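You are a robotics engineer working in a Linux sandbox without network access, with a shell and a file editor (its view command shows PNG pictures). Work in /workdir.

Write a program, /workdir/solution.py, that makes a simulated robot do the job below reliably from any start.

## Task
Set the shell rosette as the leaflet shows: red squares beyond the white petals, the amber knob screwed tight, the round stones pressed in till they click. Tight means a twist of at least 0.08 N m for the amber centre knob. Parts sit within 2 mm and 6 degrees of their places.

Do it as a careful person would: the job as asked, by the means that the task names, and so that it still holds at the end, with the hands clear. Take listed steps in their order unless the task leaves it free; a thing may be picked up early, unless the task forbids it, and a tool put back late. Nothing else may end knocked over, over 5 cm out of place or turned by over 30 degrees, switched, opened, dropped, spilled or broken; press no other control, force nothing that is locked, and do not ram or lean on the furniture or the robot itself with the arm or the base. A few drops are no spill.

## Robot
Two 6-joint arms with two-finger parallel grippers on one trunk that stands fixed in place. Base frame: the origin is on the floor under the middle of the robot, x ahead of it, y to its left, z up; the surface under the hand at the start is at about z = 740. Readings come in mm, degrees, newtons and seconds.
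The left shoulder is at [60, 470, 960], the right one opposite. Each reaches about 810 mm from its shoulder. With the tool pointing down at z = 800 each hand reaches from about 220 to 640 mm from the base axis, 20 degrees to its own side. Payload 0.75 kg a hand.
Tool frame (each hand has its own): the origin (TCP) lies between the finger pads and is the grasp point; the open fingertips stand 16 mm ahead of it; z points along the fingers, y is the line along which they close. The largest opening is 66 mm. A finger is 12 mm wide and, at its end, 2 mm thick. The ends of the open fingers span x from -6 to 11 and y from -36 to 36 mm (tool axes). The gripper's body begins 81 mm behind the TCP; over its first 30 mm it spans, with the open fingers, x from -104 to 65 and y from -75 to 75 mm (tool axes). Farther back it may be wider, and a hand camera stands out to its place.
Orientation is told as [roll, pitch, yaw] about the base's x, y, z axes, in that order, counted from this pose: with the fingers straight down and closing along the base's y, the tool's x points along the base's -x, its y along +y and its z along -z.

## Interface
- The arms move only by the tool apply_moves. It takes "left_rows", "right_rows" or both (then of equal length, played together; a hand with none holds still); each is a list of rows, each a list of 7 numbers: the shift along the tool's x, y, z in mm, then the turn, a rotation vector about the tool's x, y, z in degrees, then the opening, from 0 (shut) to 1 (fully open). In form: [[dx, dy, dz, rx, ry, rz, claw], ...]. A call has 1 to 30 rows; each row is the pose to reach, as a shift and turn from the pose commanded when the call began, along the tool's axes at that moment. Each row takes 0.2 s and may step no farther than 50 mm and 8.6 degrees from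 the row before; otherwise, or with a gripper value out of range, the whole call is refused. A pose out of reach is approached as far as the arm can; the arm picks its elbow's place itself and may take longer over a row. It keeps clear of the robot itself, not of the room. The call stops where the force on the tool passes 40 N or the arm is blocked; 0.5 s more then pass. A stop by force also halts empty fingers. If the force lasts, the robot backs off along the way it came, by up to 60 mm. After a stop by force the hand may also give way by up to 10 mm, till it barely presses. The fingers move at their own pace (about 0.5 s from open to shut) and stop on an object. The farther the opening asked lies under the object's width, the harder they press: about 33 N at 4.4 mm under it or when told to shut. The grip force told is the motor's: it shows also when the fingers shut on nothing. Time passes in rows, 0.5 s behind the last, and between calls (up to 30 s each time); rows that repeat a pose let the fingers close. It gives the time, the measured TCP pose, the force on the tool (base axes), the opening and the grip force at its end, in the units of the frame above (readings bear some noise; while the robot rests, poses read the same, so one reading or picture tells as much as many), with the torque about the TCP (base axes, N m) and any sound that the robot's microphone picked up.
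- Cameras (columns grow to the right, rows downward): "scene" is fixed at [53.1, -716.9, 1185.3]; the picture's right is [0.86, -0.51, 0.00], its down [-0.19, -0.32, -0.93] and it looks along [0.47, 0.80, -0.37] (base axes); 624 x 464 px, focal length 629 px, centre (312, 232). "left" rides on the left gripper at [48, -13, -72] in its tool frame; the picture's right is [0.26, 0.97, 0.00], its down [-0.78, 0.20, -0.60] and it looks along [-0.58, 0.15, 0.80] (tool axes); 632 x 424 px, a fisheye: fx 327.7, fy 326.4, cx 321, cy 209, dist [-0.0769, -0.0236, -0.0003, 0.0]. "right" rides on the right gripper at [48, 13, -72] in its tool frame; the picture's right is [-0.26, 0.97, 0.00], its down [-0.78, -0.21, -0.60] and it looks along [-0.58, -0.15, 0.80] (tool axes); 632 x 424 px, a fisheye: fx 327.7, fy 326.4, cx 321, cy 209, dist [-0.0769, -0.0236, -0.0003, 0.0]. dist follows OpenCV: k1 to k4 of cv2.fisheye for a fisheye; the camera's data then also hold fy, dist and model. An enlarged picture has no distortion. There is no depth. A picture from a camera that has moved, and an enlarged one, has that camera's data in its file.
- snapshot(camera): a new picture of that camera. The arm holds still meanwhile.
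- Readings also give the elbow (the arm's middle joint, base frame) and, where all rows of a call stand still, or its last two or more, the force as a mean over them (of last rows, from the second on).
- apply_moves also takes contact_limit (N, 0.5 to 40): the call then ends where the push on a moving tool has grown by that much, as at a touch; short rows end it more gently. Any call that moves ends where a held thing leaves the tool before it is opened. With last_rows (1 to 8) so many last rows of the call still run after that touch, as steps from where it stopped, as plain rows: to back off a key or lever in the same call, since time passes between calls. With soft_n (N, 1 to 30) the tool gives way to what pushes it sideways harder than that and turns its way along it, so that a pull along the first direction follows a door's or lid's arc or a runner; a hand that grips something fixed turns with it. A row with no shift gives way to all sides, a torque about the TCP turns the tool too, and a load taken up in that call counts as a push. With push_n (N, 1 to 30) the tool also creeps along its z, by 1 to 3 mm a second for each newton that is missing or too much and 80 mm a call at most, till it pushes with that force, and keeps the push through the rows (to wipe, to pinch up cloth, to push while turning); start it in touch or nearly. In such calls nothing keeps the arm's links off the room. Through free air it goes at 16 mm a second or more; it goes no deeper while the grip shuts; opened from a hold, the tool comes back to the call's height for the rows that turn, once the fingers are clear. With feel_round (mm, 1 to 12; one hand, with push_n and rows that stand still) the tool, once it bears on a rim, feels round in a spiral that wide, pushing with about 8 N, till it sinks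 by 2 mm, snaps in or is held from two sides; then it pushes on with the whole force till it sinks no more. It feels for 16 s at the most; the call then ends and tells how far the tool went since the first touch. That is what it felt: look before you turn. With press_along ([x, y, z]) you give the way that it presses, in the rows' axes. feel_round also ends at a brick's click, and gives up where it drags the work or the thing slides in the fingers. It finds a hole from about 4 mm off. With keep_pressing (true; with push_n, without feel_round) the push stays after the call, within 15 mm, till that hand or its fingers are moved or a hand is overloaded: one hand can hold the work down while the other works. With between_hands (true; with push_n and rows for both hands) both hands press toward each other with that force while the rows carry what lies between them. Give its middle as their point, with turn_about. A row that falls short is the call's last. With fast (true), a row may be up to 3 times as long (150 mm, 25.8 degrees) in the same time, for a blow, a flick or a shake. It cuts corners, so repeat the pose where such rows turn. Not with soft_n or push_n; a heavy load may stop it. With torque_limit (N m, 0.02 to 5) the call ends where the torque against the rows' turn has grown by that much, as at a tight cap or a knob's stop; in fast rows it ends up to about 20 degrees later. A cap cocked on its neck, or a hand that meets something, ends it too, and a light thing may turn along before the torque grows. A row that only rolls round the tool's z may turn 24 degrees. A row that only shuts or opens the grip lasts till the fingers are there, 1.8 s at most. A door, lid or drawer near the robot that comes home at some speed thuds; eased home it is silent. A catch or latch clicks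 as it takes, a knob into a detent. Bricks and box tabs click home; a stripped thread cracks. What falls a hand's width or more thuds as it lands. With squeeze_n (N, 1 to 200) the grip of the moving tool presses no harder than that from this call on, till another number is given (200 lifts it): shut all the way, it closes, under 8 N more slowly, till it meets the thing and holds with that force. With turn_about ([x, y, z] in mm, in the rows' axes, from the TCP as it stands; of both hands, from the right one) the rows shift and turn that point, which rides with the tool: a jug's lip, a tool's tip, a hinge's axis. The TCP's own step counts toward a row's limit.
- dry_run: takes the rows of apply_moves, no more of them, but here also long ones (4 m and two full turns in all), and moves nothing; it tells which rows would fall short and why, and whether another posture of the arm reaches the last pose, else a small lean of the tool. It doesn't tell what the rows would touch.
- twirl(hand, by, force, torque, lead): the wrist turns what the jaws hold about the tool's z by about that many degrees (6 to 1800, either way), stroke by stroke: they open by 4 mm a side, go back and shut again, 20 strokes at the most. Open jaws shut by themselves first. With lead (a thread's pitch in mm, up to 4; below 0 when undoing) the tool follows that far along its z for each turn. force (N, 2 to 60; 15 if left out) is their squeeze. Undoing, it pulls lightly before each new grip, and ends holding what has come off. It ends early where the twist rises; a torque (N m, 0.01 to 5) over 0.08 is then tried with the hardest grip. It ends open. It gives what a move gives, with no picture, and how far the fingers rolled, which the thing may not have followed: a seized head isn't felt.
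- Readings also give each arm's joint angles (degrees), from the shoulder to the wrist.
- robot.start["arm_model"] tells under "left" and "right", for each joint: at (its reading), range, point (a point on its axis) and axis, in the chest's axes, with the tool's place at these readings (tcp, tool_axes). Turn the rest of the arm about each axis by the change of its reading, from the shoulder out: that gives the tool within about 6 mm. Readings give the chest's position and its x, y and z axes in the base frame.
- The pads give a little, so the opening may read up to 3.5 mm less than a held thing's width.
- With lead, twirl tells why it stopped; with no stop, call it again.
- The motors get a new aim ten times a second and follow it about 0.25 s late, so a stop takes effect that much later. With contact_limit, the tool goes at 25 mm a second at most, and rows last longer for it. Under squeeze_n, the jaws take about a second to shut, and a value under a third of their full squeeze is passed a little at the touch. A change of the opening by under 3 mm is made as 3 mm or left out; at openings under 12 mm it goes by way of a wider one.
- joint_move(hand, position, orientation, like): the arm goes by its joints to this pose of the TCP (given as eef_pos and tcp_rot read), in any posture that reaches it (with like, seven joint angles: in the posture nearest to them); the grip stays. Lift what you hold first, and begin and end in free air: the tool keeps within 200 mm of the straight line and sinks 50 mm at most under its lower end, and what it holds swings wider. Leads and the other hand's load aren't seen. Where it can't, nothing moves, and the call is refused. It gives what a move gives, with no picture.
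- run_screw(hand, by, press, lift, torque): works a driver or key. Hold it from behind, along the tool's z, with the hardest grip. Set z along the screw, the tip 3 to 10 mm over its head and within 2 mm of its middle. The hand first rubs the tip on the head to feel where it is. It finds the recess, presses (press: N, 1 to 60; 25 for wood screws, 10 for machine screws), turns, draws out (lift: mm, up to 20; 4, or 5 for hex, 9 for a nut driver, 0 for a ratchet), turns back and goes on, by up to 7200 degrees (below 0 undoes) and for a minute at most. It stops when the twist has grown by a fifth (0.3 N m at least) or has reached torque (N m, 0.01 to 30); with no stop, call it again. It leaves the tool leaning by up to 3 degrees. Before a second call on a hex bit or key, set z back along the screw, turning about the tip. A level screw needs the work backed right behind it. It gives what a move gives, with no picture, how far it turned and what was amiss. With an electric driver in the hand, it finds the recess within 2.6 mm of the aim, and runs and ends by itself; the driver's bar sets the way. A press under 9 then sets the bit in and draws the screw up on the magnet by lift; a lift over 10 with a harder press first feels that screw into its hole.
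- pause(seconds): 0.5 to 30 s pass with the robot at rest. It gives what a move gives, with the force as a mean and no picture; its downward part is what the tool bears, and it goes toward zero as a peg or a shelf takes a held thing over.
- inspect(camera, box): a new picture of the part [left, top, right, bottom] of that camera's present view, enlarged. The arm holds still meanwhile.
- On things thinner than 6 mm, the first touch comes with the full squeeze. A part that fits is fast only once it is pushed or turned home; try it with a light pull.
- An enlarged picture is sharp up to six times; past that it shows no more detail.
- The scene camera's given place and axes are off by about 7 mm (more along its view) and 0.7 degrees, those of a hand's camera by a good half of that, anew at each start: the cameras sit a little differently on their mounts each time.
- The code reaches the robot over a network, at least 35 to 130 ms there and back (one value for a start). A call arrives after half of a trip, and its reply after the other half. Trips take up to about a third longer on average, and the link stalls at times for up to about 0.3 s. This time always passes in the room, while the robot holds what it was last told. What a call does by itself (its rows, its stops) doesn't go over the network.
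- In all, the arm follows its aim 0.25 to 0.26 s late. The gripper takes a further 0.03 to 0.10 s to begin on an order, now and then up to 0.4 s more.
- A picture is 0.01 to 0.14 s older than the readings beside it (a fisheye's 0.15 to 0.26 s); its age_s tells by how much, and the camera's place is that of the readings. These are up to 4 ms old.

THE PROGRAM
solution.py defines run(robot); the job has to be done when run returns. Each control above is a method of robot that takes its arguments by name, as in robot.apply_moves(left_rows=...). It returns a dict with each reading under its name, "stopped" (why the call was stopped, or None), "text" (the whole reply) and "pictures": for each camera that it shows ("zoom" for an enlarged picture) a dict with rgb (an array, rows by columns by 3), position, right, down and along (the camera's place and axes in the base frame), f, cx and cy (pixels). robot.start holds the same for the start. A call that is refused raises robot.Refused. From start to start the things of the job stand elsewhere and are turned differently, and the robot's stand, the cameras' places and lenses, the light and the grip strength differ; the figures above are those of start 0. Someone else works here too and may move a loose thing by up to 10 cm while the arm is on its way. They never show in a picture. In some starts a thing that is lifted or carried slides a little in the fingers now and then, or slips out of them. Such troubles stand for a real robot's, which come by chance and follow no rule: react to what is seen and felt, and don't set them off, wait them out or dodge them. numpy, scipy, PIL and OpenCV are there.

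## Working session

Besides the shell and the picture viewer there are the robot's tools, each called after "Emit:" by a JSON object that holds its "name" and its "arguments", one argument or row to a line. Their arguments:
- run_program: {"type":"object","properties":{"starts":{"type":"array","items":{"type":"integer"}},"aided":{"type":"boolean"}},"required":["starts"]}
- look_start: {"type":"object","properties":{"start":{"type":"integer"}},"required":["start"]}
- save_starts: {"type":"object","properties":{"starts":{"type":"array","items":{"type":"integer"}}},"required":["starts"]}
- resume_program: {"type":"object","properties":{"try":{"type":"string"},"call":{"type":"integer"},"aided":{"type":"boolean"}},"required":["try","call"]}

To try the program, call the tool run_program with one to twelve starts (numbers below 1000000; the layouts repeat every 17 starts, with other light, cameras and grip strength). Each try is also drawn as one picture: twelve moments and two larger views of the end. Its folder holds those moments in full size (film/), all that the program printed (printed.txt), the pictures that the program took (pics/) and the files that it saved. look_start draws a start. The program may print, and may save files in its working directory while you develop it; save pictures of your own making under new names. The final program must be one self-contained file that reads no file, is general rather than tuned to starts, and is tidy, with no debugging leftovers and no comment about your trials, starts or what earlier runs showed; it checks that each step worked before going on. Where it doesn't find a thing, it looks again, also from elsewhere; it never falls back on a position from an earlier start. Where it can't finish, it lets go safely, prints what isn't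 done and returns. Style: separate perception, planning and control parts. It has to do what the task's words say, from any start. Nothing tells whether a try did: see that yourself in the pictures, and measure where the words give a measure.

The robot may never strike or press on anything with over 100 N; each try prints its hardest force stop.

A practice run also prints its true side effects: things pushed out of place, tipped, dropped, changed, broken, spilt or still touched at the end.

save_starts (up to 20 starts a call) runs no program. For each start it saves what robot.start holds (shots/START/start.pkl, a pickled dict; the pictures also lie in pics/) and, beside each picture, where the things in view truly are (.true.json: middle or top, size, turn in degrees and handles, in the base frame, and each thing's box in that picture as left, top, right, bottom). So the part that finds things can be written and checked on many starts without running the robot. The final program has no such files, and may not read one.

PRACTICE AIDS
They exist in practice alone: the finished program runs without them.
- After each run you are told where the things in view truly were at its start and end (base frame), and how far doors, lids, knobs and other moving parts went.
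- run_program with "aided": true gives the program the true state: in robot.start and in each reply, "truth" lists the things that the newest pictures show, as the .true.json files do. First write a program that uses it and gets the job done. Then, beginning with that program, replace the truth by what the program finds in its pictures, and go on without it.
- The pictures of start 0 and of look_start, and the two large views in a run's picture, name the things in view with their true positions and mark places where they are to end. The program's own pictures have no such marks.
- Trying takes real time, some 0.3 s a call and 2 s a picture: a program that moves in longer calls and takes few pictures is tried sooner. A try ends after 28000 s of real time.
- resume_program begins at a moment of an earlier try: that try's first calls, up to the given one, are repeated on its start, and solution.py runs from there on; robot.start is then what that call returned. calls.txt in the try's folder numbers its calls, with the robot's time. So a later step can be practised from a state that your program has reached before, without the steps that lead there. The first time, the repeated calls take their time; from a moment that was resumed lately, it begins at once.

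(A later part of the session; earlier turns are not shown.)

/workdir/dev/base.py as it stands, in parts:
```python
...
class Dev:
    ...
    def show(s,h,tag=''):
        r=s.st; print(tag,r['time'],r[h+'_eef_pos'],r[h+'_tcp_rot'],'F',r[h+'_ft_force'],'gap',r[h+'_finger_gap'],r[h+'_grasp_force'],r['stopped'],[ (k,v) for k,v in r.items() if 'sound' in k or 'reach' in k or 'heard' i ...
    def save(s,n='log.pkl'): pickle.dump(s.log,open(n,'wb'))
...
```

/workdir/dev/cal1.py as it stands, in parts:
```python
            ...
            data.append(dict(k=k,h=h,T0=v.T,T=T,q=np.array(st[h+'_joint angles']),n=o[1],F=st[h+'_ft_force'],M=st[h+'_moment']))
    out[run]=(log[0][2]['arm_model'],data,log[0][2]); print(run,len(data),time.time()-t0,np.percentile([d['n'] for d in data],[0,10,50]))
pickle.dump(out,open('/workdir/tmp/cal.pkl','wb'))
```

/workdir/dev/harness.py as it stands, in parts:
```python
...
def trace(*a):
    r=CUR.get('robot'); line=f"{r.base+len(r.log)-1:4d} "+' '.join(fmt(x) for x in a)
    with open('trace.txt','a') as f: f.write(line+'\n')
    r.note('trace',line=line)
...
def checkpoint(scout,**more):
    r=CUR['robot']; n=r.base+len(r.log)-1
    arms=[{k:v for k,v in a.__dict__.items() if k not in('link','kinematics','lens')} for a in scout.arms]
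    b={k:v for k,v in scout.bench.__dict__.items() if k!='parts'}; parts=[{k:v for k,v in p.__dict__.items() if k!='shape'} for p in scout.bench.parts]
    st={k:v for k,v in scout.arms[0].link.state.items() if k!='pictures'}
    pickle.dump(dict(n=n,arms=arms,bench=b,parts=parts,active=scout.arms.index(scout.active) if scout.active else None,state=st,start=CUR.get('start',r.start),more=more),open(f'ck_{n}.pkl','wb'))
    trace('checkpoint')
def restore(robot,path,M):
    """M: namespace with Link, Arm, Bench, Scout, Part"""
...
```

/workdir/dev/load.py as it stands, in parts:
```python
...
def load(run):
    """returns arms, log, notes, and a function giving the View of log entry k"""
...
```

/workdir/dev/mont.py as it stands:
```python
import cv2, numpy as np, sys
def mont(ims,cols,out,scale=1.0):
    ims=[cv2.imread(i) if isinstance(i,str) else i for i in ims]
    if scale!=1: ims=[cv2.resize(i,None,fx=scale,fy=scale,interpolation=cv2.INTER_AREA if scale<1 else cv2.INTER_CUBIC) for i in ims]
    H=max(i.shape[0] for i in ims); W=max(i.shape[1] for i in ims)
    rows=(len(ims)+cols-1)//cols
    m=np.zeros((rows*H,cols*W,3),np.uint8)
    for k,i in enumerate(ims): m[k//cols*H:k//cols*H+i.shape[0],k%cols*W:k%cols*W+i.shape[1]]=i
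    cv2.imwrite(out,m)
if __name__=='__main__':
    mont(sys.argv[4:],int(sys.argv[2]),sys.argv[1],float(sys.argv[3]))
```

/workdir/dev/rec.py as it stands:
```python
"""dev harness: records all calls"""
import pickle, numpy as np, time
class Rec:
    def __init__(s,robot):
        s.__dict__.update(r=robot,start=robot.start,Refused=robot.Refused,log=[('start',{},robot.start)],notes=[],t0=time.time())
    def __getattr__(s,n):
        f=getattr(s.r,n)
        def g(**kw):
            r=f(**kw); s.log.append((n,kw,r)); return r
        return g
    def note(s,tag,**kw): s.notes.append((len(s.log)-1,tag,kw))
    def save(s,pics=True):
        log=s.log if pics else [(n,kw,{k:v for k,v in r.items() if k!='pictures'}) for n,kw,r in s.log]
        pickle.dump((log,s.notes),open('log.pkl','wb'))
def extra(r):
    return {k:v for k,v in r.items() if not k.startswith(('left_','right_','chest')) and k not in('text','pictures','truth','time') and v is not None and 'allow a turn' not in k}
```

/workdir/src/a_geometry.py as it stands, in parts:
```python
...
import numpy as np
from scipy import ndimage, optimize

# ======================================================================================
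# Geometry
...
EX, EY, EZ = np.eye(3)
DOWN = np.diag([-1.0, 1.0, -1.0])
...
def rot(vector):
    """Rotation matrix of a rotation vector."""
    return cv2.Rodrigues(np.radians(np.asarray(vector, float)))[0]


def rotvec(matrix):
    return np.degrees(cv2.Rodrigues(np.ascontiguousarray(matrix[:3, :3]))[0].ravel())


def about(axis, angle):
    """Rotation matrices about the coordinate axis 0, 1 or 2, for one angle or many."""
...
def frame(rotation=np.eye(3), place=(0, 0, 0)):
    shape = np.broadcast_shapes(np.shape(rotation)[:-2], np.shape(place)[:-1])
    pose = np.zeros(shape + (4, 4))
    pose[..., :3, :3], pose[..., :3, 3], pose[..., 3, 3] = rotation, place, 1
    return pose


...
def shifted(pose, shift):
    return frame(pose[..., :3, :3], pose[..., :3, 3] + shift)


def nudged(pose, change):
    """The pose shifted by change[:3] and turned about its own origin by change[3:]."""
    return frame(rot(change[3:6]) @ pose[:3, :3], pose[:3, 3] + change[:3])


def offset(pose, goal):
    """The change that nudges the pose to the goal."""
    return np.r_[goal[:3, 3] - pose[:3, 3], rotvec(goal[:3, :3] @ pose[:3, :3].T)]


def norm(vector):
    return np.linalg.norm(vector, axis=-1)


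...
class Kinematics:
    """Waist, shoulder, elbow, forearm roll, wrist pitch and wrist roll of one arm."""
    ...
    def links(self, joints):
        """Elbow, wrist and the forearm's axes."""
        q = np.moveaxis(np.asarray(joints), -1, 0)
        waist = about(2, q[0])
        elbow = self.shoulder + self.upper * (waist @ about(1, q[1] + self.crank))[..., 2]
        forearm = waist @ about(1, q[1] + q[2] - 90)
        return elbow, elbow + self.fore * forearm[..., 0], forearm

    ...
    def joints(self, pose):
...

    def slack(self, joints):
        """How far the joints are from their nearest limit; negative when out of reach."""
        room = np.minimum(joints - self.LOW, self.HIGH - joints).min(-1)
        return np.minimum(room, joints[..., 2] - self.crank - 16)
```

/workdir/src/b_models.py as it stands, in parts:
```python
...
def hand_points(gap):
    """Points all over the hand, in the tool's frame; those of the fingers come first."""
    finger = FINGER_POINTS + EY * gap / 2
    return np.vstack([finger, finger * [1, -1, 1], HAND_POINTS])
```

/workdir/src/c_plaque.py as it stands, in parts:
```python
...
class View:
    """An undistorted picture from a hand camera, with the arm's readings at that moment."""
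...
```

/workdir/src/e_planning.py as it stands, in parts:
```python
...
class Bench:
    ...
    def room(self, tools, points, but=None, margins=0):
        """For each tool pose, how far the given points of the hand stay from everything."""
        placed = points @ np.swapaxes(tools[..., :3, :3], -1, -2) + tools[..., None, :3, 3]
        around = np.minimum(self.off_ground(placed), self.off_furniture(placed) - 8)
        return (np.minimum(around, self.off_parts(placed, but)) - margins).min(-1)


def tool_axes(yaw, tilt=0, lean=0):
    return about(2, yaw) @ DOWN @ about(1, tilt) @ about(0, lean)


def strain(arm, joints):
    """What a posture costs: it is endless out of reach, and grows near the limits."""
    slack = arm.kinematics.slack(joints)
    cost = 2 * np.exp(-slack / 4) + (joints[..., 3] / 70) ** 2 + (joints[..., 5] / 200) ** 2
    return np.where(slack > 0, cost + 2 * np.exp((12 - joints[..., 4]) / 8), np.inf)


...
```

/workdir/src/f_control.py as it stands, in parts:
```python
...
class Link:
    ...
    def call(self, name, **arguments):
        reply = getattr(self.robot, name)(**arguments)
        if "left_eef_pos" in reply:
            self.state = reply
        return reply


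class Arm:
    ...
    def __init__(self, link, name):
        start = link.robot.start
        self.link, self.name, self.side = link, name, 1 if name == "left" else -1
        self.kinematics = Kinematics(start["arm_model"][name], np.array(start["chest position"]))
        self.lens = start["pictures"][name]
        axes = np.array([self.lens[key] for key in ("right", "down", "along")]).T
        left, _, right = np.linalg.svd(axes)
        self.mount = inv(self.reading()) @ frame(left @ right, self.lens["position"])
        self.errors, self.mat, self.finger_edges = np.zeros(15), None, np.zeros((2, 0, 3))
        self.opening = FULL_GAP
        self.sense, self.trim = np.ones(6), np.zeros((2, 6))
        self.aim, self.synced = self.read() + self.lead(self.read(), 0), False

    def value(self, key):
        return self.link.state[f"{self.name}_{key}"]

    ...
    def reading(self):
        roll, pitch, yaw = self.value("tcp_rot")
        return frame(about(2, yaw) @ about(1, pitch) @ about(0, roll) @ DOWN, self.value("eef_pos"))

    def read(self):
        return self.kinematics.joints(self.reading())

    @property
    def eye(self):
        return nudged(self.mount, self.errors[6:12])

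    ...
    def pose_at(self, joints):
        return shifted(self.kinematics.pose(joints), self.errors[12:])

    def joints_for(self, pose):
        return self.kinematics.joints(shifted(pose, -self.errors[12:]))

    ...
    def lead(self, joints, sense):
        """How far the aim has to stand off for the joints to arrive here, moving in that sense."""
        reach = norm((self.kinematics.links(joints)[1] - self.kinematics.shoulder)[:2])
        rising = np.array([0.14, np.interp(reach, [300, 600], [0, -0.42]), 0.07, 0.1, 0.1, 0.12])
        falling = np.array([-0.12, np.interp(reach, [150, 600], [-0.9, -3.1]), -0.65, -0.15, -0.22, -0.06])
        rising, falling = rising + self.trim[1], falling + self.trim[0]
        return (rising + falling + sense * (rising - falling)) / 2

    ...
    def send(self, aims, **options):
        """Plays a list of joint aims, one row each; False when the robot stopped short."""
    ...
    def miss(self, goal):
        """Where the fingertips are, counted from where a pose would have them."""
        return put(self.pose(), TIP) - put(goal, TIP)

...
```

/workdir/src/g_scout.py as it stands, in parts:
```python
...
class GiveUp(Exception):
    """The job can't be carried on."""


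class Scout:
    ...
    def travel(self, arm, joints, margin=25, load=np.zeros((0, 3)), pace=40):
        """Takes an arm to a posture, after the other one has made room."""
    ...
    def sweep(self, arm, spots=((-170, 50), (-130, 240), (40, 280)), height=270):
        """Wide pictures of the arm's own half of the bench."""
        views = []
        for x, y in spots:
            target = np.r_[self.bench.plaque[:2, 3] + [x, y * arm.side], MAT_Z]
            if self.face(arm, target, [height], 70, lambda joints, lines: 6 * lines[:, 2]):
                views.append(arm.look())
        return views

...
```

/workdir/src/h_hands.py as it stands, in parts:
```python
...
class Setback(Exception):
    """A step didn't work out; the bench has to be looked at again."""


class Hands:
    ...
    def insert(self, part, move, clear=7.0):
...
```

```bash
cd /workdir; cat > solution.py <<'E'
import sys; sys.path[:0]=['/workdir/src','/workdir/dev']
from harness import *
from h_hands import *
def run(robot):
  robot,S,more=restore(robot,'/workdir/runs/011_start5/ck_91.pkl',globals())
  try:
    arm=S.arms[0]; K=arm.kinematics; D=[]; rng=np.random.default_rng(1)
    def jm(q):
        pose=K.pose(q); m=pose[:3,:3]@DOWN; arm.aim=q
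        arm.link.call('joint_move',hand='left',position=pose[:3,3].tolist(),orientation=np.degrees([np.arctan2(m[2,1],m[2,2]),-np.arcsin(m[2,0]),np.arctan2(m[1,0],m[0,0])]).tolist(),like=arm.value('joint angles'))
    def am(q,n=3,rest=1): arm.send(list(np.linspace(arm.aim,q,n+1)[1:])+[q]*rest)
    def aim(P):
        q=arm.joints_for(P); return q-arm.errors[:6]+arm.lead(q,np.array([0,1,0,0,0,0]))
    for t in range(9):
        while True:
            a=rng.uniform(-50,-15); r=rng.uniform(430,640); P=frame(tool_axes(rng.uniform(-180,180),rng.uniform(-25,25)),[60+r*np.cos(np.radians(a)),470+r*np.sin(np.radians(a)),850])
            if strain(arm,arm.joints_for(P))<1.5 and S.bench.room(P,hand_points(66))>30: break
        for name,go in (('jm',jm),('am',am),('am1',lambda q:am(q,1,2))):
            arm.trim*=0; S.travel(arm,arm.joints_for(shifted(P,[20,-20,50]))); arm.trim*=0;S.travel(arm,arm.joints_for(shifted(P,20*EZ))); arm.trim*=0; arm.link.call('pause',seconds=1.5)
            c=np.zeros(3); M=[]
            for k in range(3):
                if k: go(aim(shifted(P,c+20*EZ)))
                go(aim(shifted(P,c))); m=arm.miss(P); M.append(m); c=c-m
            go(aim(shifted(P,c-7*EZ))); M.append(arm.miss(shifted(P,-7*EZ))); c=c-M[-1]
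            go(aim(shifted(P,c-11*EZ))); M.append(arm.miss(shifted(P,-11*EZ))); c=c-M[-1]
            go(aim(shifted(P,c-15*EZ))); M.append(arm.miss(shifted(P,-15*EZ)))
            D.append((name,r,a,M,arm.joints()))
    pickle.dump(D,open('D.pkl','wb'))
    for name in('jm','am','am1'):
        M=np.array([d[3] for d in D if d[0]==name]); print(name,'lateral rms',np.round(np.sqrt((M[...,:2]**2).sum(-1).mean(0)),2).tolist(),'z',np.round(np.sqrt((M[...,2]**2).mean(0)),2).tolist())
  finally: robot.save()
E
```

```text
(no output)
```

Emit:
{"name": "resume_program", "arguments": {
  "try": "011_start5",
  "call": 91,
  "aided": true
}}

```text
start 5: the program ran to its end; ended at 696 s after 304 calls; force stops 0; side effects: none; picture: runs/021_start5/film.png
truly, at the start (base frame, mm): round plaque middle [480.0, 127.0, 764.0], turned -90.0 degrees; white shell petal middle [455.0, 376.0, 757.0], turned 55.0 degrees; red square stone middle [519.0, -145.0, 757.0], turned 8.0 degrees; pink shell petal middle [359.0, 319.0, 757.0], turned -100.0 degrees; blue square stone middle [440.0, -74.0, 757.0], turned 56.0 degrees; white shell petal middle [360.0, 390.0, 757.0], turned 144.0 degrees; red square stone middle [399.0, -170.0, 757.0], turned -31.0 degrees; pink shell petal middle [552.0, 335.0, 757.0], turned -144.0 degrees; blue square stone middle [556.0, -65.0, 757.0], turned -150.0 degrees; white shell petal middle [613.0, 355.0, 747.0], turned 88.0 degrees; red square stone middle [555.0, -175.0, 757.0], turned 123.0 degrees; pink shell petal middle [465.0, 307.0, 757.0], turned 175.0 degrees; blue square stone middle [460.0, -26.0, 757.0], turned -28.0 degrees; teal round stone middle [265.0, 299.0, 747.0], turned 27.0 degrees; teal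 round stone middle [267.0, 217.0, 747.0], turned 124.0 degrees; teal round stone middle [269.0, 171.0, 752.0], turned 177.0 degrees
truly, at the end (base frame, mm): round plaque middle [480.0, 127.0, 764.0], turned -90.0 degrees; white shell petal middle [455.0, 376.0, 757.0], turned 55.0 degrees; red square stone middle [519.0, -145.0, 757.0], turned 8.0 degrees; pink shell petal middle [359.0, 319.0, 757.0], turned -100.0 degrees; blue square stone middle [440.0, -74.0, 757.0], turned 56.0 degrees; white shell petal middle [360.0, 390.0, 757.0], turned 144.0 degrees; red square stone middle [399.0, -170.0, 757.0], turned -31.0 degrees; pink shell petal middle [552.0, 335.0, 757.0], turned -144.0 degrees; blue square stone middle [556.0, -65.0, 757.0], turned -150.0 degrees; white shell petal middle [613.0, 355.0, 747.0], turned 88.0 degrees; red square stone middle [555.0, -175.0, 757.0], turned 123.0 degrees; pink shell petal middle [465.0, 307.0, 757.0], turned 175.0 degrees; blue square stone middle [460.0, -26.0, 757.0], turned -28.0 degrees; teal round stone middle [265.0, 299.0, 747.0], turned 27.0 degrees; teal round stone middle [267.0, 217.0, 747.0], turned 124.0 degrees; teal round stone middle [269.0, 171.0, 752.0], turned 177.0 degrees
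resumed; drift 0.10000000000002274
jm lateral rms [1.78, 0.88, 1.18, 0.77, 0.5, 0.76] z [2.45, 2.38, 2.35, 1.13, 1.44, 0.72]
am lateral rms [1.61, 1.17, 1.13, 0.75, 1.05, 1.34] z [1.65, 3.1, 3.55, 1.32, 1.86, 1.5]
am1 lateral rms [2.14, 2.14, 2.86, 1.43, 0.86, 0.97] z [3.06, 3.8, 8.1, 5.87, 3.06, 1.61]
```

```bash
cd /workdir; python3 - <<'E'
import pickle,numpy as np
np.set_printoptions(precision=1,suppress=True,linewidth=200)
D=pickle.load(open('runs/021_start5/D.pkl','rb'))
for name in('jm','am'):
  for n,r,a,M,q in D:
    if n==name:
        c,s=np.cos(np.radians(a)),np.sin(np.radians(a)); R=np.array([[c,s,0],[-s,c,0],[0,0,1]])
        print(n,int(r),q[1:5].round(),' '.join(str(R@m) for m in M))
E
```

```text
jm 518 [44. 66.  2. 74.] [1.9 0.8 2.6] [-1.1  0.3 -2.8] [0.3 0.1 0.4] [ 0.7 -0.2  1.1] [-0.1 -0.3  0.1] [-0.1 -0.4  0.2]
jm 435 [26. 99. -2. 54.] [ 2.1 -0.8  2.5] [ 0.3 -0.   0.1] [-0.6  0.  -1.1] [0.5 0.3 0.5] [0.5 0.3 0.1] [-0.3  0.3 -0.3]
jm 595 [61. 33. -1. 84.] [-0.6  0.2 -3.9] [1.2 0.3 5.8] [-0.7  0.2 -5.8] [-1.   0.   0.6] [-0.3 -0.2  3.5] [ 1.9 -0.1  1.3]
jm 514 [ 37.  80. -12.  59.] [ 1.5 -0.2  2.1] [-0.9  0.6 -1.8] [1.3 1.6 1.9] [-0.8  0.9 -0.6] [-0.3 -0.5 -0.9] [ 0.4 -0.6  0.7]
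jm 541 [35. 84. 20. 45.] [ 1.7 -1.6  2.3] [-0.2  0.5 -1.1] [-1.   1.8 -0.9] [-0.8  0.  -0.8] [-0.6 -0.  -0.4] [ 0.  -0.   0.5]
jm 602 [ 59.  37. -14.  80.] [0.1 0.8 0.6] [ 0.4  0.6 -1.2] [-0.5 -0.  -2.4] [ 0.4 -0.2  2.6] [-0.3 -0.  -2. ] [0.  0.  1.1]
jm 598 [ 55.  46. -21.  73.] [0.5 0.5 2.1] [-0.   0.5 -1. ] [ 0.2  0.3 -0.1] [0.2 0.3 0.1] [-0.1  0.2  0.8] [-0.2  0.2 -0.6]
jm 431 [ 26.  99. -13.  56.] [ 2.4 -0.5  2.2] [-1.2  0.1 -1.6] [0.8 0.7 1. ] [-0.4  0.8 -0.1] [-0.   0.6 -0. ] [0.6 0.4 0.7]
jm 489 [36. 80.  7. 65.] [1.7 1.1 2.6] [ 0.5 -0.3 -0.3] [-1.  -0.3 -1.9] [-0.4 -0.2  1.4] [ 0.7 -0.3 -0.6] [ 0.4 -0.1  0.4]
am 518 [44. 66.  2. 75.] [1.3 0.6 1.5] [-0.8  0.3 -1.3] [ 1.7 -0.3  1.7] [-0.7 -0.4 -0.5] [-1.3 -0.3 -1.9] [-2.  -0.5 -2.7]
am 435 [26. 99. -2. 54.] [ 2.3 -0.6 -0.2] [-1.   0.4  0.3] [0.4 0.4 1.2] [0.7 0.  0.7] [-1.4 -0.1 -0.7] [-1.3 -0.1 -0.6]
am 595 [60. 35. -1. 84.] [ 0.1  0.1 -0.3] [ 0.2  0.2 -0.3] [-0.4  0.3 -0.6] [0.4 0.2 2.7] [-0.3 -0.2 -3.3] [-0.5 -0.3  0.2]
am 514 [ 37.  80. -12.  59.] [0.9 0.8 0.6] [-0.4  1.1 -0.2] [-0.2 -0.3  0.5] [ 0.3 -0.4 -0.7] [ 0.7 -0.1  0.9] [ 0.7 -0.2 -0.2]
am 541 [35. 84. 20. 45.] [1.7 0.6 2.4] [-0.6  0.1 -1.2] [-1.  -0.1 -1.3] [-0.8 -0.1  0.1] [-0.1 -0.2 -1.4] [ 0.4 -0.2  1.2]
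am 602 [ 59.  37. -14.  80.] [1.6 0.4 1.3] [-2.3 -0.1 -9. ] [ 0.5 -0.4  5.9] [0.7 0.1 2.1] [-1.2  0.  -3. ] [-0.9  0.1 -1.3]
am 598 [ 56.  44. -20.  75.] [-0.9  0.1  2.5] [ 1.5  0.9 -0.7] [-1.8  0.5 -8.4] [-1.2 -0.3  0.6] [ 0.5 -0.3  1.6] [2.  0.  2.7]
am 431 [ 26.  99. -13.  56.] [2.2 0.1 2.4] [-0.5  0.6  0. ] [ 0.9  0.8 -0.6] [-0.9 -0.1 -0.6] [-1.4 -1.1 -1.3] [-2.  -0.8 -1.2]
am 489 [36. 81.  7. 65.] [ 1.6 -0.3  1.6] [-0.4 -0.2 -1. ] [-1.2  0.  -1.2] [ 0.1 -0.2  1.4] [0.6 0.2 0.2] [0.2 0.1 0.9]
```

```bash
cd /workdir; cat > tmp/n.py <<'E'
import sys; sys.path.insert(0,'dev')
from load import *
arms,log,notes,view=load('021_start5')
for h in('right','left'):
    a=arms[h]; R=[]
    for n,kw,r in log[1:]:
        if 'left_eef_pos' in r:
            a.link.state=r; R.append(np.r_[r[h+'_eef_pos'],r[h+'_tcp_rot'],np.delete(r[h+'_joint angles'],2),a.read()])
    R=np.array(R); np.set_printoptions(precision=3)
    if h=='right': print('parked std',np.diff(R[100:],axis=0).std(0)/2**.5); print(R[100:106])
    d=R[:,6:12]-R[:,12:]; print(h,'angles - ik',d.mean(0),d.std(0))
    e=a.kinematics.pose(R[:,6:12])[:,:3,3]-R[:,:3]; print('fk-pos',e.mean(0),e.std(0))
E
python3 tmp/n.py
```

```text
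parked std [0.01  0.01  0.01  0.    0.    0.005 0.    0.005 0.    0.    0.    0.    0.002 0.003 0.    0.    0.003 0.006]
[[ 294.4   -478.5    931.      -0.2     -3.1      8.5     -2.4    -19.8    135.9      0.4     60.9    -11.2     -2.433  -19.775  135.89     0.448   60.804  -11.136]
 [ 294.4   -478.5    931.      -0.2     -3.1      8.5     -2.4    -19.8    135.9      0.4     60.9    -11.2     -2.433  -19.775  135.89     0.448   60.804  -11.136]
 [ 294.4   -478.5    931.      -0.2     -3.1      8.5     -2.4    -19.8    135.9      0.4     60.9    -11.2     -2.433  -19.775  135.89     0.448   60.804  -11.136]
 [ 294.4   -478.5    931.      -0.2     -3.1      8.5     -2.4    -19.8    135.9      0.4     60.9    -11.2     -2.433  -19.775  135.89     0.448   60.804  -11.136]
 [ 294.4   -478.5    931.      -0.2     -3.1      8.5     -2.4    -19.8    135.9      0.4     60.9    -11.2     -2.433  -19.775  135.89     0.448   60.804  -11.136]
 [ 294.4   -478.5    931.      -0.2     -3.1      8.5     -2.4    -19.8    135.9      0.4     60.9    -11.2     -2.433  -19.775  135.89     0.448   60.804  -11.136]]
right angles - ik [ 0.003 -0.045  0.003 -0.043  0.064 -0.013] [0.023 0.03  0.019 0.024 0.034 0.031]
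fk-pos [-0.221 -0.109  0.159] [0.124 0.118 0.136]
left angles - ik [76.621 -0.041  0.068  1.381 -0.022 49.13 ] [ 16.672   0.077   0.138  22.795   0.095 175.207]
fk-pos [ -0.133 660.935   0.037] [  0.256 176.759   0.32 ]
```

```bash
cd /workdir; python3 - <<'E'
import re
p='src/a_geometry.py'; s=open(p).read()
s=s.replace('''    def slack(self, joints):''','''    def slopes(self, joints, point=np.zeros(3)):
        """How a point of the tool shifts and turns for a degree of each joint, one column each."""
        here, *moved = self.pose(joints + 0.01 * np.eye(7, 6, -1)) @ frame(place=point)
        return np.array([offset(here, pose) for pose in moved]).T / 0.01

    def slack(self, joints):''')
s=s.replace('''def rotvec(matrix):
    return np.degrees(cv2.Rodrigues(np.ascontiguousarray(matrix[:3, :3]))[0].ravel())
''','''def rotvec(matrix):
    return Rotation.from_matrix(matrix[:3, :3]).as_rotvec(degrees=True)
''').replace("from scipy import ndimage, optimize\n","from scipy import ndimage, optimize\nfrom scipy.spatial.transform import Rotation\n")
open(p,'w').write(s)
E
python3 - <<'E'
import sys; sys.path.insert(0,'/workdir/src')
from a_geometry import *
import timeit,scipy
M=rot([1e-3,2e-3,0]); print(scipy.__version__,rotvec(M),np.degrees(cv2.Rodrigues(M)[0].ravel()), np.degrees(cv2.Rodrigues(rot([1e-4,0,0]))[0].ravel()))
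print(timeit.timeit(lambda:rotvec(M),number=2000)/2000,timeit.timeit(lambda:cv2.Rodrigues(M),number=2000)/2000)
E
```

```text
1.16.1 [0.001 0.002 0.   ] [0.001 0.002 0.   ] [0. 0. 0.]
3.097782250006276e-05 9.428521499557974e-06
```

```bash
cd /workdir; python3 - <<'E'
p='src/a_geometry.py'; s=open(p).read()
s=s.replace('''    return Rotation.from_matrix(matrix[:3, :3]).as_rotvec(degrees=True)
''','''    return np.degrees(cv2.Rodrigues(np.ascontiguousarray(matrix[:3, :3]))[0].ravel())
''').replace("from scipy.spatial.transform import Rotation\n","")
open(p,'w').write(s)
p='src/f_control.py'; s=open(p).read()
s=s.replace('''        return self.kinematics.joints(self.reading())
''','''        """The joints' readings, made finer with the help of the tool's."""
        if self.last_read[0] is not self.link.state:
            joints = self.kinematics.joints(self.reading())
            told = np.delete(self.value("joint angles"), 2) * -self.side ** np.array([1, 0, 0, 1, 0, 1]) * [1, -1, -1, 1, -1, 1]
            slopes = self.kinematics.slopes(joints)
            self.last_read = self.link.state, joints + np.linalg.solve(slopes.T @ slopes + np.eye(6), told - joints)
        return self.last_read[1]
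''').replace('''* -self.side ** np.array([1, 0, 0, 1, 0, 1]) * [1, -1, -1, 1, -1, 1]''','''* np.where([1, 0, 0, 1, 0, 1], -self.side, 1)''')
s=s.replace("        self.opening = FULL_GAP\n","        self.opening, self.last_read = FULL_GAP, (None, None)\n")
open(p,'w').write(s)
p='dev/harness.py'; s=open(p).read()
s=s.replace("not in('link','kinematics','lens')","not in('link','kinematics','lens','last_read')"); open(p,'w').write(s)
E
cat > solution.py <<'E'
import sys; sys.path[:0]=['/workdir/src','/workdir/dev']
from harness import *
from h_hands import *
def run(robot):
  robot,S,more=restore(robot,'/workdir/runs/011_start5/ck_91.pkl',globals())
  try:
    arm=S.arms[0]; K=arm.kinematics; D=[]; rng=np.random.default_rng(1); FINE=[1,3,4,5]; W=np.array([1,1,1,.3,.3,.3])
    def jm(q):
        pose=K.pose(q); m=pose[:3,:3]@DOWN; arm.aim=q
        arm.link.call('joint_move',hand='left',position=pose[:3,3].tolist(),orientation=np.degrees([np.arctan2(m[2,1],m[2,2]),-np.arcsin(m[2,0]),np.arctan2(m[1,0],m[0,0])]).tolist(),like=arm.value('joint angles'))
    def am(q,n=2,rest=1): arm.send(list(np.linspace(arm.aim,q,n+1)[1:])+[q]*rest)
    def solve(goal):
        q=arm.joints().copy(); tip=frame(place=TIP)
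        for _ in range(2): q[FINE]+=np.linalg.lstsq(W[:,None]*K.slopes(q,TIP)[:,FINE],W*offset(arm.pose_at(q)@tip,goal@tip),rcond=None)[0]
        return q
    def arc(goal):
        s=K.slopes(arm.joints(),TIP)[:3,1]; m=arm.miss(goal); r=m-s*m[2]/s[2]; r[2]=m[2]; return r
    def steer(go,goal,joints,n=2):
        q=solve(goal); ch=q-arm.joints(); arm.sense=np.where(np.abs(ch)>0.02,np.sign(ch),arm.sense)
        a=arm.aim.copy(); a[joints]=(q-arm.errors[:6]+arm.lead(q,arm.sense))[joints]; go(a) if go is jm else go(a,n)
    for t in range(9):
        while True:
            a=rng.uniform(-50,-15); r=rng.uniform(430,640); P=frame(tool_axes(rng.uniform(-180,180),rng.uniform(-25,25)),[60+r*np.cos(np.radians(a)),470+r*np.sin(np.radians(a)),850])
            if strain(arm,arm.joints_for(P))<1.5 and S.bench.room(P,hand_points(66))>30: break
        for name,go in (('jm',jm),('am',am)):
            arm.trim*=0; S.travel(arm,arm.joints_for(shifted(P,[20,-20,50]))); arm.trim*=0;S.travel(arm,arm.joints_for(shifted(P,[1,1,20]))); arm.trim*=0; arm.link.call('pause',seconds=1.5)
            M=[arm.miss(shifted(P,20*EZ))]
            steer(go,shifted(P,4*EZ),FINE,4); M.append(arc(P))
            for k in range(3): steer(go,P,FINE[1:],1); M.append(arc(P))
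            steer(go,shifted(P,-3*EZ),[1],3); M.append(arc(P))
            D.append((name,r,a,M,arm.joints(),offset(P,arm.pose())[3:]))
    pickle.dump(D,open('D.pkl','wb'))
  finally: robot.save()
E
cat > tmp/d.py <<'E'
import pickle,numpy as np,sys,glob
np.set_printoptions(precision=1,suppress=True,linewidth=200,formatter={'float':lambda v:f'{v:4.1f}'})
D=pickle.load(open(glob.glob(f'runs/{sys.argv[1]}*/D.pkl')[0],'rb'))
for name in sorted(set(d[0] for d in D)):
  for n,r,a,M,q,o in D:
    if n==name:
        c,s=np.cos(np.radians(a)),np.sin(np.radians(a)); R=np.array([[c,s,0],[-s,c,0],[0,0,1]])
        print(n,int(r),' '.join(str(R@m) for m in M),'o',o)
  M=np.array([d[3] for d in D if d[0]==name]); print(name,'lateral rms',np.round(np.sqrt((M[...,:2]**2).sum(-1).mean(0)),2).tolist())
E
```

```text
(no output)
```

Emit:
{"name": "resume_program", "arguments": {
  "try": "011_start5",
  "call": 91,
  "aided": true
}}

```text
start 5: the program ran to its end; ended at 475 s after 151 calls; force stops 0; side effects: none; picture: runs/022_start5/film.png
truly, at the start (base frame, mm): round plaque middle [480.0, 127.0, 764.0], turned -90.0 degrees; white shell petal middle [455.0, 376.0, 757.0], turned 55.0 degrees; red square stone middle [519.0, -145.0, 757.0], turned 8.0 degrees; pink shell petal middle [359.0, 319.0, 757.0], turned -100.0 degrees; blue square stone middle [440.0, -74.0, 757.0], turned 56.0 degrees; white shell petal middle [360.0, 390.0, 757.0], turned 144.0 degrees; red square stone middle [399.0, -170.0, 757.0], turned -31.0 degrees; pink shell petal middle [552.0, 335.0, 757.0], turned -144.0 degrees; blue square stone middle [556.0, -65.0, 757.0], turned -150.0 degrees; white shell petal middle [613.0, 355.0, 747.0], turned 88.0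 degrees; red square stone middle [555.0, -175.0, 757.0], turned 123.0 degrees; pink shell petal middle [465.0, 307.0, 757.0], turned 175.0 degrees; blue square stone middle [460.0, -26.0, 757.0], turned -28.0 degrees; teal round stone middle [265.0, 299.0, 747.0], turned 27.0 degrees; teal round stone middle [267.0, 217.0, 747.0], turned 124.0 degrees; teal round stone middle [269.0, 171.0, 752.0], turned 177.0 degrees
truly, at the end (base frame, mm): round plaque middle [480.0, 127.0, 764.0], turned -90.0 degrees; white shell petal middle [455.0, 376.0, 757.0], turned 55.0 degrees; red square stone middle [519.0, -145.0, 757.0], turned 8.0 degrees; pink shell petal middle [359.0, 319.0, 757.0], turned -100.0 degrees; blue square stone middle [440.0, -74.0, 757.0], turned 56.0 degrees; white shell petal middle [360.0, 390.0, 757.0], turned 144.0 degrees; red square stone middle [399.0, -170.0, 757.0], turned -31.0 degrees; pink shell petal middle [552.0, 335.0, 757.0], turned -144.0 degrees; blue square stone middle [556.0, -65.0, 757.0], turned -150.0 degrees; white shell petal middle [613.0, 355.0, 747.0], turned 88.0 degrees; red square stone middle [555.0, -175.0, 757.0], turned 123.0 degrees; pink shell petal middle [465.0, 307.0, 757.0], turned 175.0 degrees; blue square stone middle [460.0, -26.0, 757.0], turned -28.0 degrees; teal round stone middle [265.0, 299.0, 747.0], turned 27.0 degrees; teal round stone middle [267.0, 217.0, 747.0], turned 124.0 degrees; teal round stone middle [269.0, 171.0, 752.0], turned 177.0 degrees
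resumed; drift 0.10000000000002274
```

```bash
cd /workdir; python3 tmp/d.py 022
```

```text
am 518 [-0.3  2.4 -0.0] [-1.8  0.3  3.5] [-0.4  0.3  0.4] [-0.3  0.2  0.3] [-0.2  0.3  0.1] [ 0.3 -0.2 -4.2] o [ 0.3  1.4  0.2]
am 435 [-0.6  0.1  0.7] [-1.5  0.7  3.9] [ 0.1  0.4  3.4] [ 0.2  0.4  3.3] [ 0.0 -0.4  3.3] [ 0.1  0.1 -2.8] o [ 0.3  1.2 -0.0]
am 595 [ 0.1  2.4  0.9] [-1.6  0.0 -2.0] [ 2.5  0.2 -3.6] [ 0.3 -0.1 -4.5] [ 0.3  0.0 -4.6] [-0.8  1.0 -2.9] o [ 0.4  1.2  0.0]
am 514 [ 1.1  1.4 -0.0] [-4.0  0.1 -1.1] [-0.0  0.1 -3.1] [ 0.1  0.1 -3.2] [ 0.3  0.1 -3.3] [-0.5  0.5 -3.2] o [ 0.6  1.1 -0.1]
am 541 [ 0.0  0.2 -0.7] [-2.7  0.2  1.7] [-0.1 -0.1  1.8] [-0.1 -0.2  1.5] [-0.1 -0.2  1.3] [ 0.6 -0.3 -4.2] o [ 0.7  0.7  0.1]
am 602 [-0.2  3.3 -0.5] [-2.5  0.3 -0.0] [ 1.1  0.4 -1.8] [-0.1 -0.4 -2.5] [-0.7 -0.3 -3.7] [ 0.1  0.6 -1.3] o [ 0.0  1.1 -0.1]
am 598 [-0.1  1.7 -1.1] [-2.6  0.4  4.6] [-0.2  0.5 -0.6] [ 0.9  0.8 -0.6] [ 0.5  0.3 -2.5] [-1.0  0.8 -3.5] o [ 0.3  1.1 -0.3]
am 431 [-1.9  1.8  2.1] [-1.0  1.0  4.1] [ 0.3  1.1  2.9] [ 0.5  0.8  3.0] [ 0.5  0.7  2.9] [-0.3 -0.4 -2.0] o [-0.0  1.3  0.1]
am 489 [ 0.8  2.3 -0.5] [-3.0  0.5  1.8] [-0.4 -0.3 -0.7] [ 0.1  0.5 -1.0] [ 0.8 -0.3 -1.1] [ 1.2 -0.5 -2.4] o [-0.5  1.0  0.1]
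am lateral rms [2.14, 2.5, 1.06, 0.6, 0.55, 0.84]
jm 518 [ 0.5  2.3  1.6] [-2.4  0.9  2.3] [-1.8 -0.7 -0.9] [ 0.7  0.4 -1.4] [ 0.4  0.1 -1.9] [-1.1 -0.2 -3.8] o [ 0.5  1.6  0.1]
jm 435 [-0.7  0.7  1.1] [ 0.1  0.9  5.5] [-0.0  0.4  3.2] [ 0.0  0.4  3.1] [ 0.0  0.4  3.0] [ 0.6 -0.5 -4.0] o [ 0.1  1.5  0.1]
jm 595 [ 1.2  0.3  1.8] [-5.3  0.4 -7.1] [-0.7  0.7 -9.7] [ 0.2  0.7 -10.3] [ 0.0  0.1 -13.9] [-1.1  0.3  0.1] o [ 0.1  1.1  0.1]
jm 514 [-1.3  1.3 -0.4] [-0.3  0.6  5.4] [ 0.1  0.4  4.2] [ 0.2  0.4  4.2] [ 0.3  0.6  4.1] [ 0.1  0.7 -2.9] o [ 0.3  0.8  0.1]
jm 541 [-0.3  0.7  0.1] [-2.8  0.2  2.0] [ 0.0 -0.1  1.1] [ 0.4 -0.2  0.9] [ 0.0 -0.1 -0.3] [-1.2 -0.4 -4.6] o [ 0.9  1.1  0.1]
jm 602 [-0.5  0.8 -1.0] [-0.2  0.7  5.6] [ 0.8  0.6 -0.2] [ 1.0  0.7 -0.0] [ 1.0  0.7  0.1] [ 0.9  0.4 -1.8] o [ 0.1  0.7 -0.1]
jm 598 [-0.4  3.3 -0.0] [-1.9 -0.0  1.8] [ 0.5 -0.1 -0.6] [ 0.2  0.6 -0.7] [-0.0  0.6 -0.9] [-0.2  0.4 -2.4] o [ 0.0  1.1 -0.4]
jm 431 [-0.6  2.5  0.9] [-2.2  0.0  3.4] [-0.7  0.4  2.8] [-0.7  0.2  2.7] [-0.7  0.2  2.6] [ 1.2 -0.3 -2.6] o [ 0.0  1.2 -0.2]
jm 489 [ 0.2 -0.3  1.0] [-0.6  2.1  4.9] [ 0.3  0.6  2.7] [ 0.2  0.4  2.5] [ 0.1  0.5  2.3] [-0.2 -0.1 -4.3] o [ 0.0  1.6  0.3]
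jm lateral rms [1.85, 2.51, 0.92, 0.71, 0.6, 0.94]
```

```bash
cd /workdir; cat > tmp/k.py <<'E'
import sys; sys.path.insert(0,'dev')
from load import *
for run,ck in (('015_start5','011_start5/ck_179'),('014_start5','011_start5/ck_176'),('020_start5','019_start5/ck_200')):
    arms,log,notes,view=load(run); a=arms['left']; K=a.kinematics; aim=pickle.load(open(f'runs/{ck}.pkl','rb'))['arms'][0]['aim']; X=[];Y=[]
    for n,kw,r in log[1:]:
        if n!='apply_moves': continue
        if r['stopped']: break
        w=np.array(kw['left_rows'][-1]); aim=K.joints(K.pose(aim)@frame(rot(w[3:6]),w[:3])); a.link.state=r; q=a.read(); J=K.slopes(q)
        tau=np.degrees(J[:3].T@r['left_ft_force'])/1000+J[3:].T@r['left_moment']; X.append(aim-q); Y.append(tau)
    X,Y=np.array(X),np.array(Y); print(run,len(X))
    for i in range(6):
        p=np.polyfit(X[:,i],Y[:,i],1); print(i,'k %.2f zero at %.2f  res %.2f range %.2f..%.2f'%(-p[0],-p[1]/p[0],(np.polyval(p,X[:,i])-Y[:,i]).std(),X[:,i].min(),X[:,i].max()))
E
python3 tmp/k.py
```

```text
015_start5 12
0 k 3.31 zero at 0.03  res 0.20 range -0.17..0.13
1 k 3.04 zero at -1.97  res 2.36 range -2.61..1.98
2 k 6.32 zero at -0.23  res 0.87 range -0.73..0.44
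3 k 0.77 zero at 0.06  res 0.12 range -0.20..0.16
4 k 2.07 zero at -0.54  res 1.39 range -2.02..-0.04
5 k 0.03 zero at -0.62  res 0.03 range -0.27..0.23
014_start5 7
0 k -29.06 zero at -0.15  res 0.19 range -0.15..-0.13
1 k 6.92 zero at 0.20  res 0.64 range 0.47..2.14
2 k 5.15 zero at -0.22  res 1.19 range -0.79..0.07
3 k -0.92 zero at 0.09  res 0.11 range 0.08..0.21
4 k 0.50 zero at 6.50  res 0.46 range -2.35..-0.01
5 k 0.04 zero at -0.29  res 0.03 range -0.21..0.21
020_start5 26
0 k 3.32 zero at 0.03  res 0.31 range -0.06..0.76
1 k 4.74 zero at -1.38  res 1.74 range -1.53..-0.27
2 k 1.56 zero at -0.93  res 2.51 range -0.44..0.08
3 k 0.97 zero at -0.06  res 0.14 range -0.14..1.04
4 k 1.09 zero at 0.06  res 1.10 range -1.07..0.14
5 k 0.21 zero at -0.15  res 0.05 range -0.58..1.77
```

```bash
cd /workdir; cat > src/f_control.py <<'E'
from e_planning import *
# ======================================================================================
# Control: one arm with its hand and camera
# ======================================================================================


class Setback(Exception):
    """A step didn't work out; the bench has to be looked at again."""


class GiveUp(Exception):
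    """The job can't be carried on."""


class Link:
    """The robot, its newest readings, and how many clicks it has heard."""

    def __init__(self, robot):
        self.robot, self.state, self.clicks = robot, robot.start, 0

    def call(self, name, **arguments):
        try:
            reply = getattr(self.robot, name)(**arguments)
        except self.robot.Refused as refusal:
            raise Setback(f"the robot refused a call: {refusal}") from None
        if "left_eef_pos" in reply:
            self.state = reply
        heard = str(reply.get("heard"))
        self.clicks += "snap" in heard or "click" in heard
        if reply.get("heard") or reply.get("stopped"): trace("!!", reply.get("heard"), (reply.get("stopped") or "")[:90])
        return reply


class Arm:
    """Moves to true poses: it undoes the joints' reading errors and leads them by their friction."""

    ALL, SHOULDER, WRIST = np.ones(6, bool), np.arange(6) == 1, np.arange(6) > 2
    STIFFNESS = np.array([3.3, 7.0, 6.0, 0.9, 1.0, 0.22])  # N m per degree

    def __init__(self, link, name):
        start = link.robot.start
        self.link, self.name, self.side = link, name, 1 if name == "left" else -1
        self.kinematics = Kinematics(start["arm_model"][name], np.array(start["chest position"]))
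        self.lens = start["pictures"][name]
        axes = np.array([self.lens[key] for key in ("right", "down", "along")]).T
        left, _, right = np.linalg.svd(axes)
        self.mount = inv(self.reading()) @ frame(left @ right, self.lens["position"])
        self.errors, self.mat, self.finger_edges = np.zeros(15), None, np.zeros((2, 0, 3))
        self.opening, self.load, self.last_read = FULL_GAP, None, (None, None)
        self.sense, self.trim = np.ones(6), np.zeros((2, 6))
        self.lose_aim()

    def value(self, key):
        return self.link.state[f"{self.name}_{key}"]

    def gap(self):
        return self.value("finger_gap")

    def reading(self):
        roll, pitch, yaw = self.value("tcp_rot")
        return frame(about(2, yaw) @ about(1, pitch) @ about(0, roll) @ DOWN, self.value("eef_pos"))

    def read(self):
        """The joints' readings, made finer with the help of the tool's."""
        if self.last_read[0] is not self.link.state:
            joints = self.kinematics.joints(self.reading())
            told = np.delete(self.value("joint angles"), 2) * np.where([1, 0, 0, 1, 0, 1], -self.side, 1)
            slopes = self.kinematics.slopes(joints)
            self.last_read = self.link.state, joints + np.linalg.solve(slopes.T @ slopes + np.eye(6), told - joints)
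        return self.last_read[1]

    @property
    def eye(self):
        return nudged(self.mount, self.errors[6:12])

    def joints(self):
        return self.read() + self.errors[:6]

    def pose_at(self, joints):
        return shifted(self.kinematics.pose(joints), self.errors[12:])

    def joints_for(self, pose):
        return self.kinematics.joints(shifted(pose, -self.errors[12:]))

    def pose(self):
        return self.pose_at(self.joints())

    def points(self):
        """Points all over the hand and on what it holds, in the tool's frame."""
        if self.load is None:
            return hand_points(max(self.gap(), self.opening))
        return np.vstack([hand_points(self.gap()), put(inv(self.load.grasp), self.load.part.shape.corners[::5])])

    def lead(self, joints, sense):
        """How far the aim has to stand off for the joints to arrive here, moving in that sense."""
        reach = norm((self.kinematics.links(joints)[1] - self.kinematics.shoulder)[:2])
        rising = np.array([0.14, np.interp(reach, [300, 600], [0, -0.42]), 0.07, 0.13, 0.1, 0.12])
        falling = np.array([-0.12, np.interp(reach, [150, 600], [-0.9, -3.1]), -0.65, -0.17, -0.22, -0.08])
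        rising, falling = rising + self.trim[1], falling + self.trim[0]
        return (rising + falling + sense * (rising - falling)) / 2

    def lose_aim(self):
        self.aim, self.synced = self.read() + self.lead(self.read(), 0), False

    def sync(self):
        """Tells the motors an absolute aim, so that it is known again. Only in free air."""
        self.lose_aim()
        pose = self.kinematics.pose(self.aim)
        m = pose[:3, :3] @ DOWN
        angles = np.degrees([np.arctan2(m[2, 1], m[2, 2]), -np.arcsin(m[2, 0]), np.arctan2(m[1, 0], m[0, 0])])
        self.link.call("joint_move", hand=self.name, position=pose[:3, 3].tolist(),
                       orientation=angles.tolist(), like=self.value("joint angles"))
        self.synced = True

    def send(self, aims, **options):
        """Plays a list of joint aims, one row each; False when the robot stopped short."""
        poses = self.kinematics.pose(np.array(aims))
        while len(poses):
            steps = inv(self.kinematics.pose(self.aim)) @ poses[:30]
            rows = np.array([np.r_[step[:3, 3], rotvec(step), self.opening / FULL_GAP] for step in steps])
            rows = rows[:np.argmax(np.r_[norm(rows[:, 3:6]) > 120, True])]
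            reply = self.link.call("apply_moves", **{self.name + "_rows": rows.tolist()}, **options)
            if reply["stopped"]:
                self.lose_aim()
                return False
            self.aim, poses = self.kinematics.joints(poses[len(rows) - 1]), poses[len(rows):]
        return True

    def sweep(self, aims, pace, **options):
        """Takes the aim through some joint places, in rows of at most pace mm, and rests it at the last."""
        rows = [self.aim]
        for aim in aims:
            probe = self.kinematics.pose(np.linspace(rows[-1], aim, 9))
            moves = np.array([offset(a, b) for a, b in zip(probe, probe[1:])])
            count = np.ceil(8 * max(norm(moves[:, :3]).max() / pace, norm(moves[:, 3:]).max() / 8, 0.01))
            rows += list(np.linspace(rows[-1], aim, int(count) + 1)[1:])
        return self.send(rows[1:] + rows[-1:], **options)

    def follow(self, path, pace=40.0, moving=ALL, bias=0, **options):
        """Takes some or all of the joints through a list of true places; long moves refine their lead."""
        aims, here, run = [], self.joints(), np.zeros(6)
        for goal in path:
            change = (goal - here) * moving
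            self.sense = np.where(np.abs(change) > 0.02, np.sign(change), self.sense)
            run = np.where(run * self.sense > 0, run, 0) + change
            aims.append(np.where(moving, goal - self.errors[:6] + self.lead(goal, self.sense) + bias, self.aim))
            here = goal
        done = self.sweep(aims, pace, **options)
        if done and self.synced:
            self.trim[(self.sense > 0) * 1, range(6)] += 0.3 * np.clip(here - self.joints(), -0.4, 0.4) * (np.abs(run) > 1.2)
            self.trim = np.clip(self.trim, -0.8, 0.8)
        return done

    def glide(self, goal, pace=8.0):
        """Goes to a pose along a straight line."""
        start = self.pose()
        change = offset(start, goal)
        count = int(np.ceil(max(norm(change[:3]) / 12, norm(change[3:]) / 6, 0.01)))
        return self.follow([self.joints_for(nudged(start, change * k / count)) for k in range(1, count + 1)], pace)

    def miss(self, goal):
        """Where the fingertips are, counted from where a pose would have them."""
        return put(self.pose(), TIP) - put(goal, TIP)

    def posture_near(self, goal):
        """Joints that bring the fingertips to a goal close by, with the coarse waist and elbow at rest."""
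        joints, fine, tip = self.joints(), self.SHOULDER | self.WRIST, frame(place=TIP)
        weights = np.repeat([1, 0.3], 3)
        for _ in range(2):
            slopes = weights[:, None] * self.kinematics.slopes(joints, TIP)[:, fine]
            joints[fine] += np.linalg.lstsq(slopes, weights * offset(self.pose_at(joints) @ tip, goal @ tip))[0]
        return joints

    def settle(self, goal, tolerance, leeway, rise=0.0, tries=6):
        """Lines the fingertips up so that the shoulder alone would take them to a goal, rise mm below."""
        bias = np.zeros(6)
        for attempt in range(tries + 1):
            miss, arc = self.miss(goal), self.kinematics.slopes(self.joints(), TIP)[:3, 1]
            astray = abs(miss[2] - rise) > leeway
            if not astray and norm(miss - arc * miss[2] / arc[2]) < tolerance:
                trace("settled", attempt, miss - arc * miss[2] / arc[2], miss[2] - rise)
                return True
            joints = self.posture_near(goal) + self.SHOULDER * rise / arc[2]
            moving = self.WRIST | self.SHOULDER * astray
            if attempt == tries or not self.follow([joints], 8, moving, bias):
                trace("unsettled", miss - arc * miss[2] / arc[2], miss[2] - rise)
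                return False
            bias += 0.6 * moving * np.clip(joints - self.joints(), -0.3, 0.3)

    def lower(self, depth):
        """Lowers the fingertips with the shoulder alone, till they touch or are that much deeper."""
        joints = self.joints()
        return self.follow([joints - self.SHOULDER * depth / self.kinematics.slopes(joints, TIP)[2, 1]], 4, self.SHOULDER)

    def push(self, force):
        """Bears on what the fingertips touch with about this force, in newtons along the base's axes."""
        torques = np.degrees(self.kinematics.slopes(self.read(), TIP)[:3].T @ force) / 1000
        sense = np.clip(3 * torques / self.STIFFNESS, -1, 1)
        return self.sweep([self.read() + self.lead(self.read(), sense) + torques / self.STIFFNESS], 5)

    def roll(self, angle, **options):
        """Turns the wrist alone to an angle."""
        return self.sweep([np.r_[self.aim[:5], angle - self.errors[5]]], 40, **options)

    def grip(self, opening):
        self.opening = min(opening, FULL_GAP)
        return self.send([self.aim] * 4)

    def lens_pixels(self, points):
        """Places of base frame points in the hand camera's fisheye picture."""
        local = put(inv(self.pose() @ self.eye), points)
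        radius = norm(local[..., :2]) + 1e-9
        angle = np.minimum(np.arctan2(radius, local[..., 2]), 1.3)
        bent = angle * np.polyval(np.r_[self.lens["dist"][::-1], 1], angle ** 2)
        scale = np.array([self.lens["f"], self.lens["fy"]])
        return [self.lens["cx"], self.lens["cy"]] + scale * local[..., :2] * (bent / radius)[..., None]

    def look(self, points=None, margin=10):
        """An enlarged picture that holds the given points, or the camera's widest plain view."""
        height, width = self.lens["rgb"].shape[:2]
        low, high = np.array([width - height, 0]) / 2, np.array([width + height, 2 * height]) / 2
        if points is not None:
            pixels = self.lens_pixels(points)
            side = np.clip(np.ptp(pixels, axis=0).max() + 2 * margin, 100, height)
            low = np.clip((pixels.min(0) + pixels.max(0) - side) / 2, [70, 0], [width - 70 - side, height - side])
            high = low + side
        box = [int(round(v)) for v in (*low, *high)]
        return View(self.link.call("inspect", camera=self.name, box=box)["pictures"]["zoom"], self)
E
python3 -c "import numpy; print(numpy.__version__)"
python3 - <<'E'
import pickle
log,notes=pickle.load(open('/workdir/runs/015_start5/log.pkl','rb'))
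for n,kw,r in log:
    if n=='inspect': print({k:(v if k!='pictures' else {a:b for a,b in v['zoom'].items() if a!='rgb'}) for k,v in r.items() if k!='truth'}); break
E
```

```text
2.3.5
{'stopped': None, 'text': '3.12 times; it has an f, cx and cy of its own', '3.12 times; it has an f, cx and cy of its own': '', 'pictures': {'position': array([384.7, 181.1, 891. ]), 'right': array([0.5948, 0.7996, 0.0824]), 'down': array([ 0.681 , -0.5558,  0.4767]), 'along': array([ 0.427 , -0.2274, -0.8752]), 'f': 1020.9, 'cx': 335.3, 'cy': 565.7, 'age_s': 0.172}}
```

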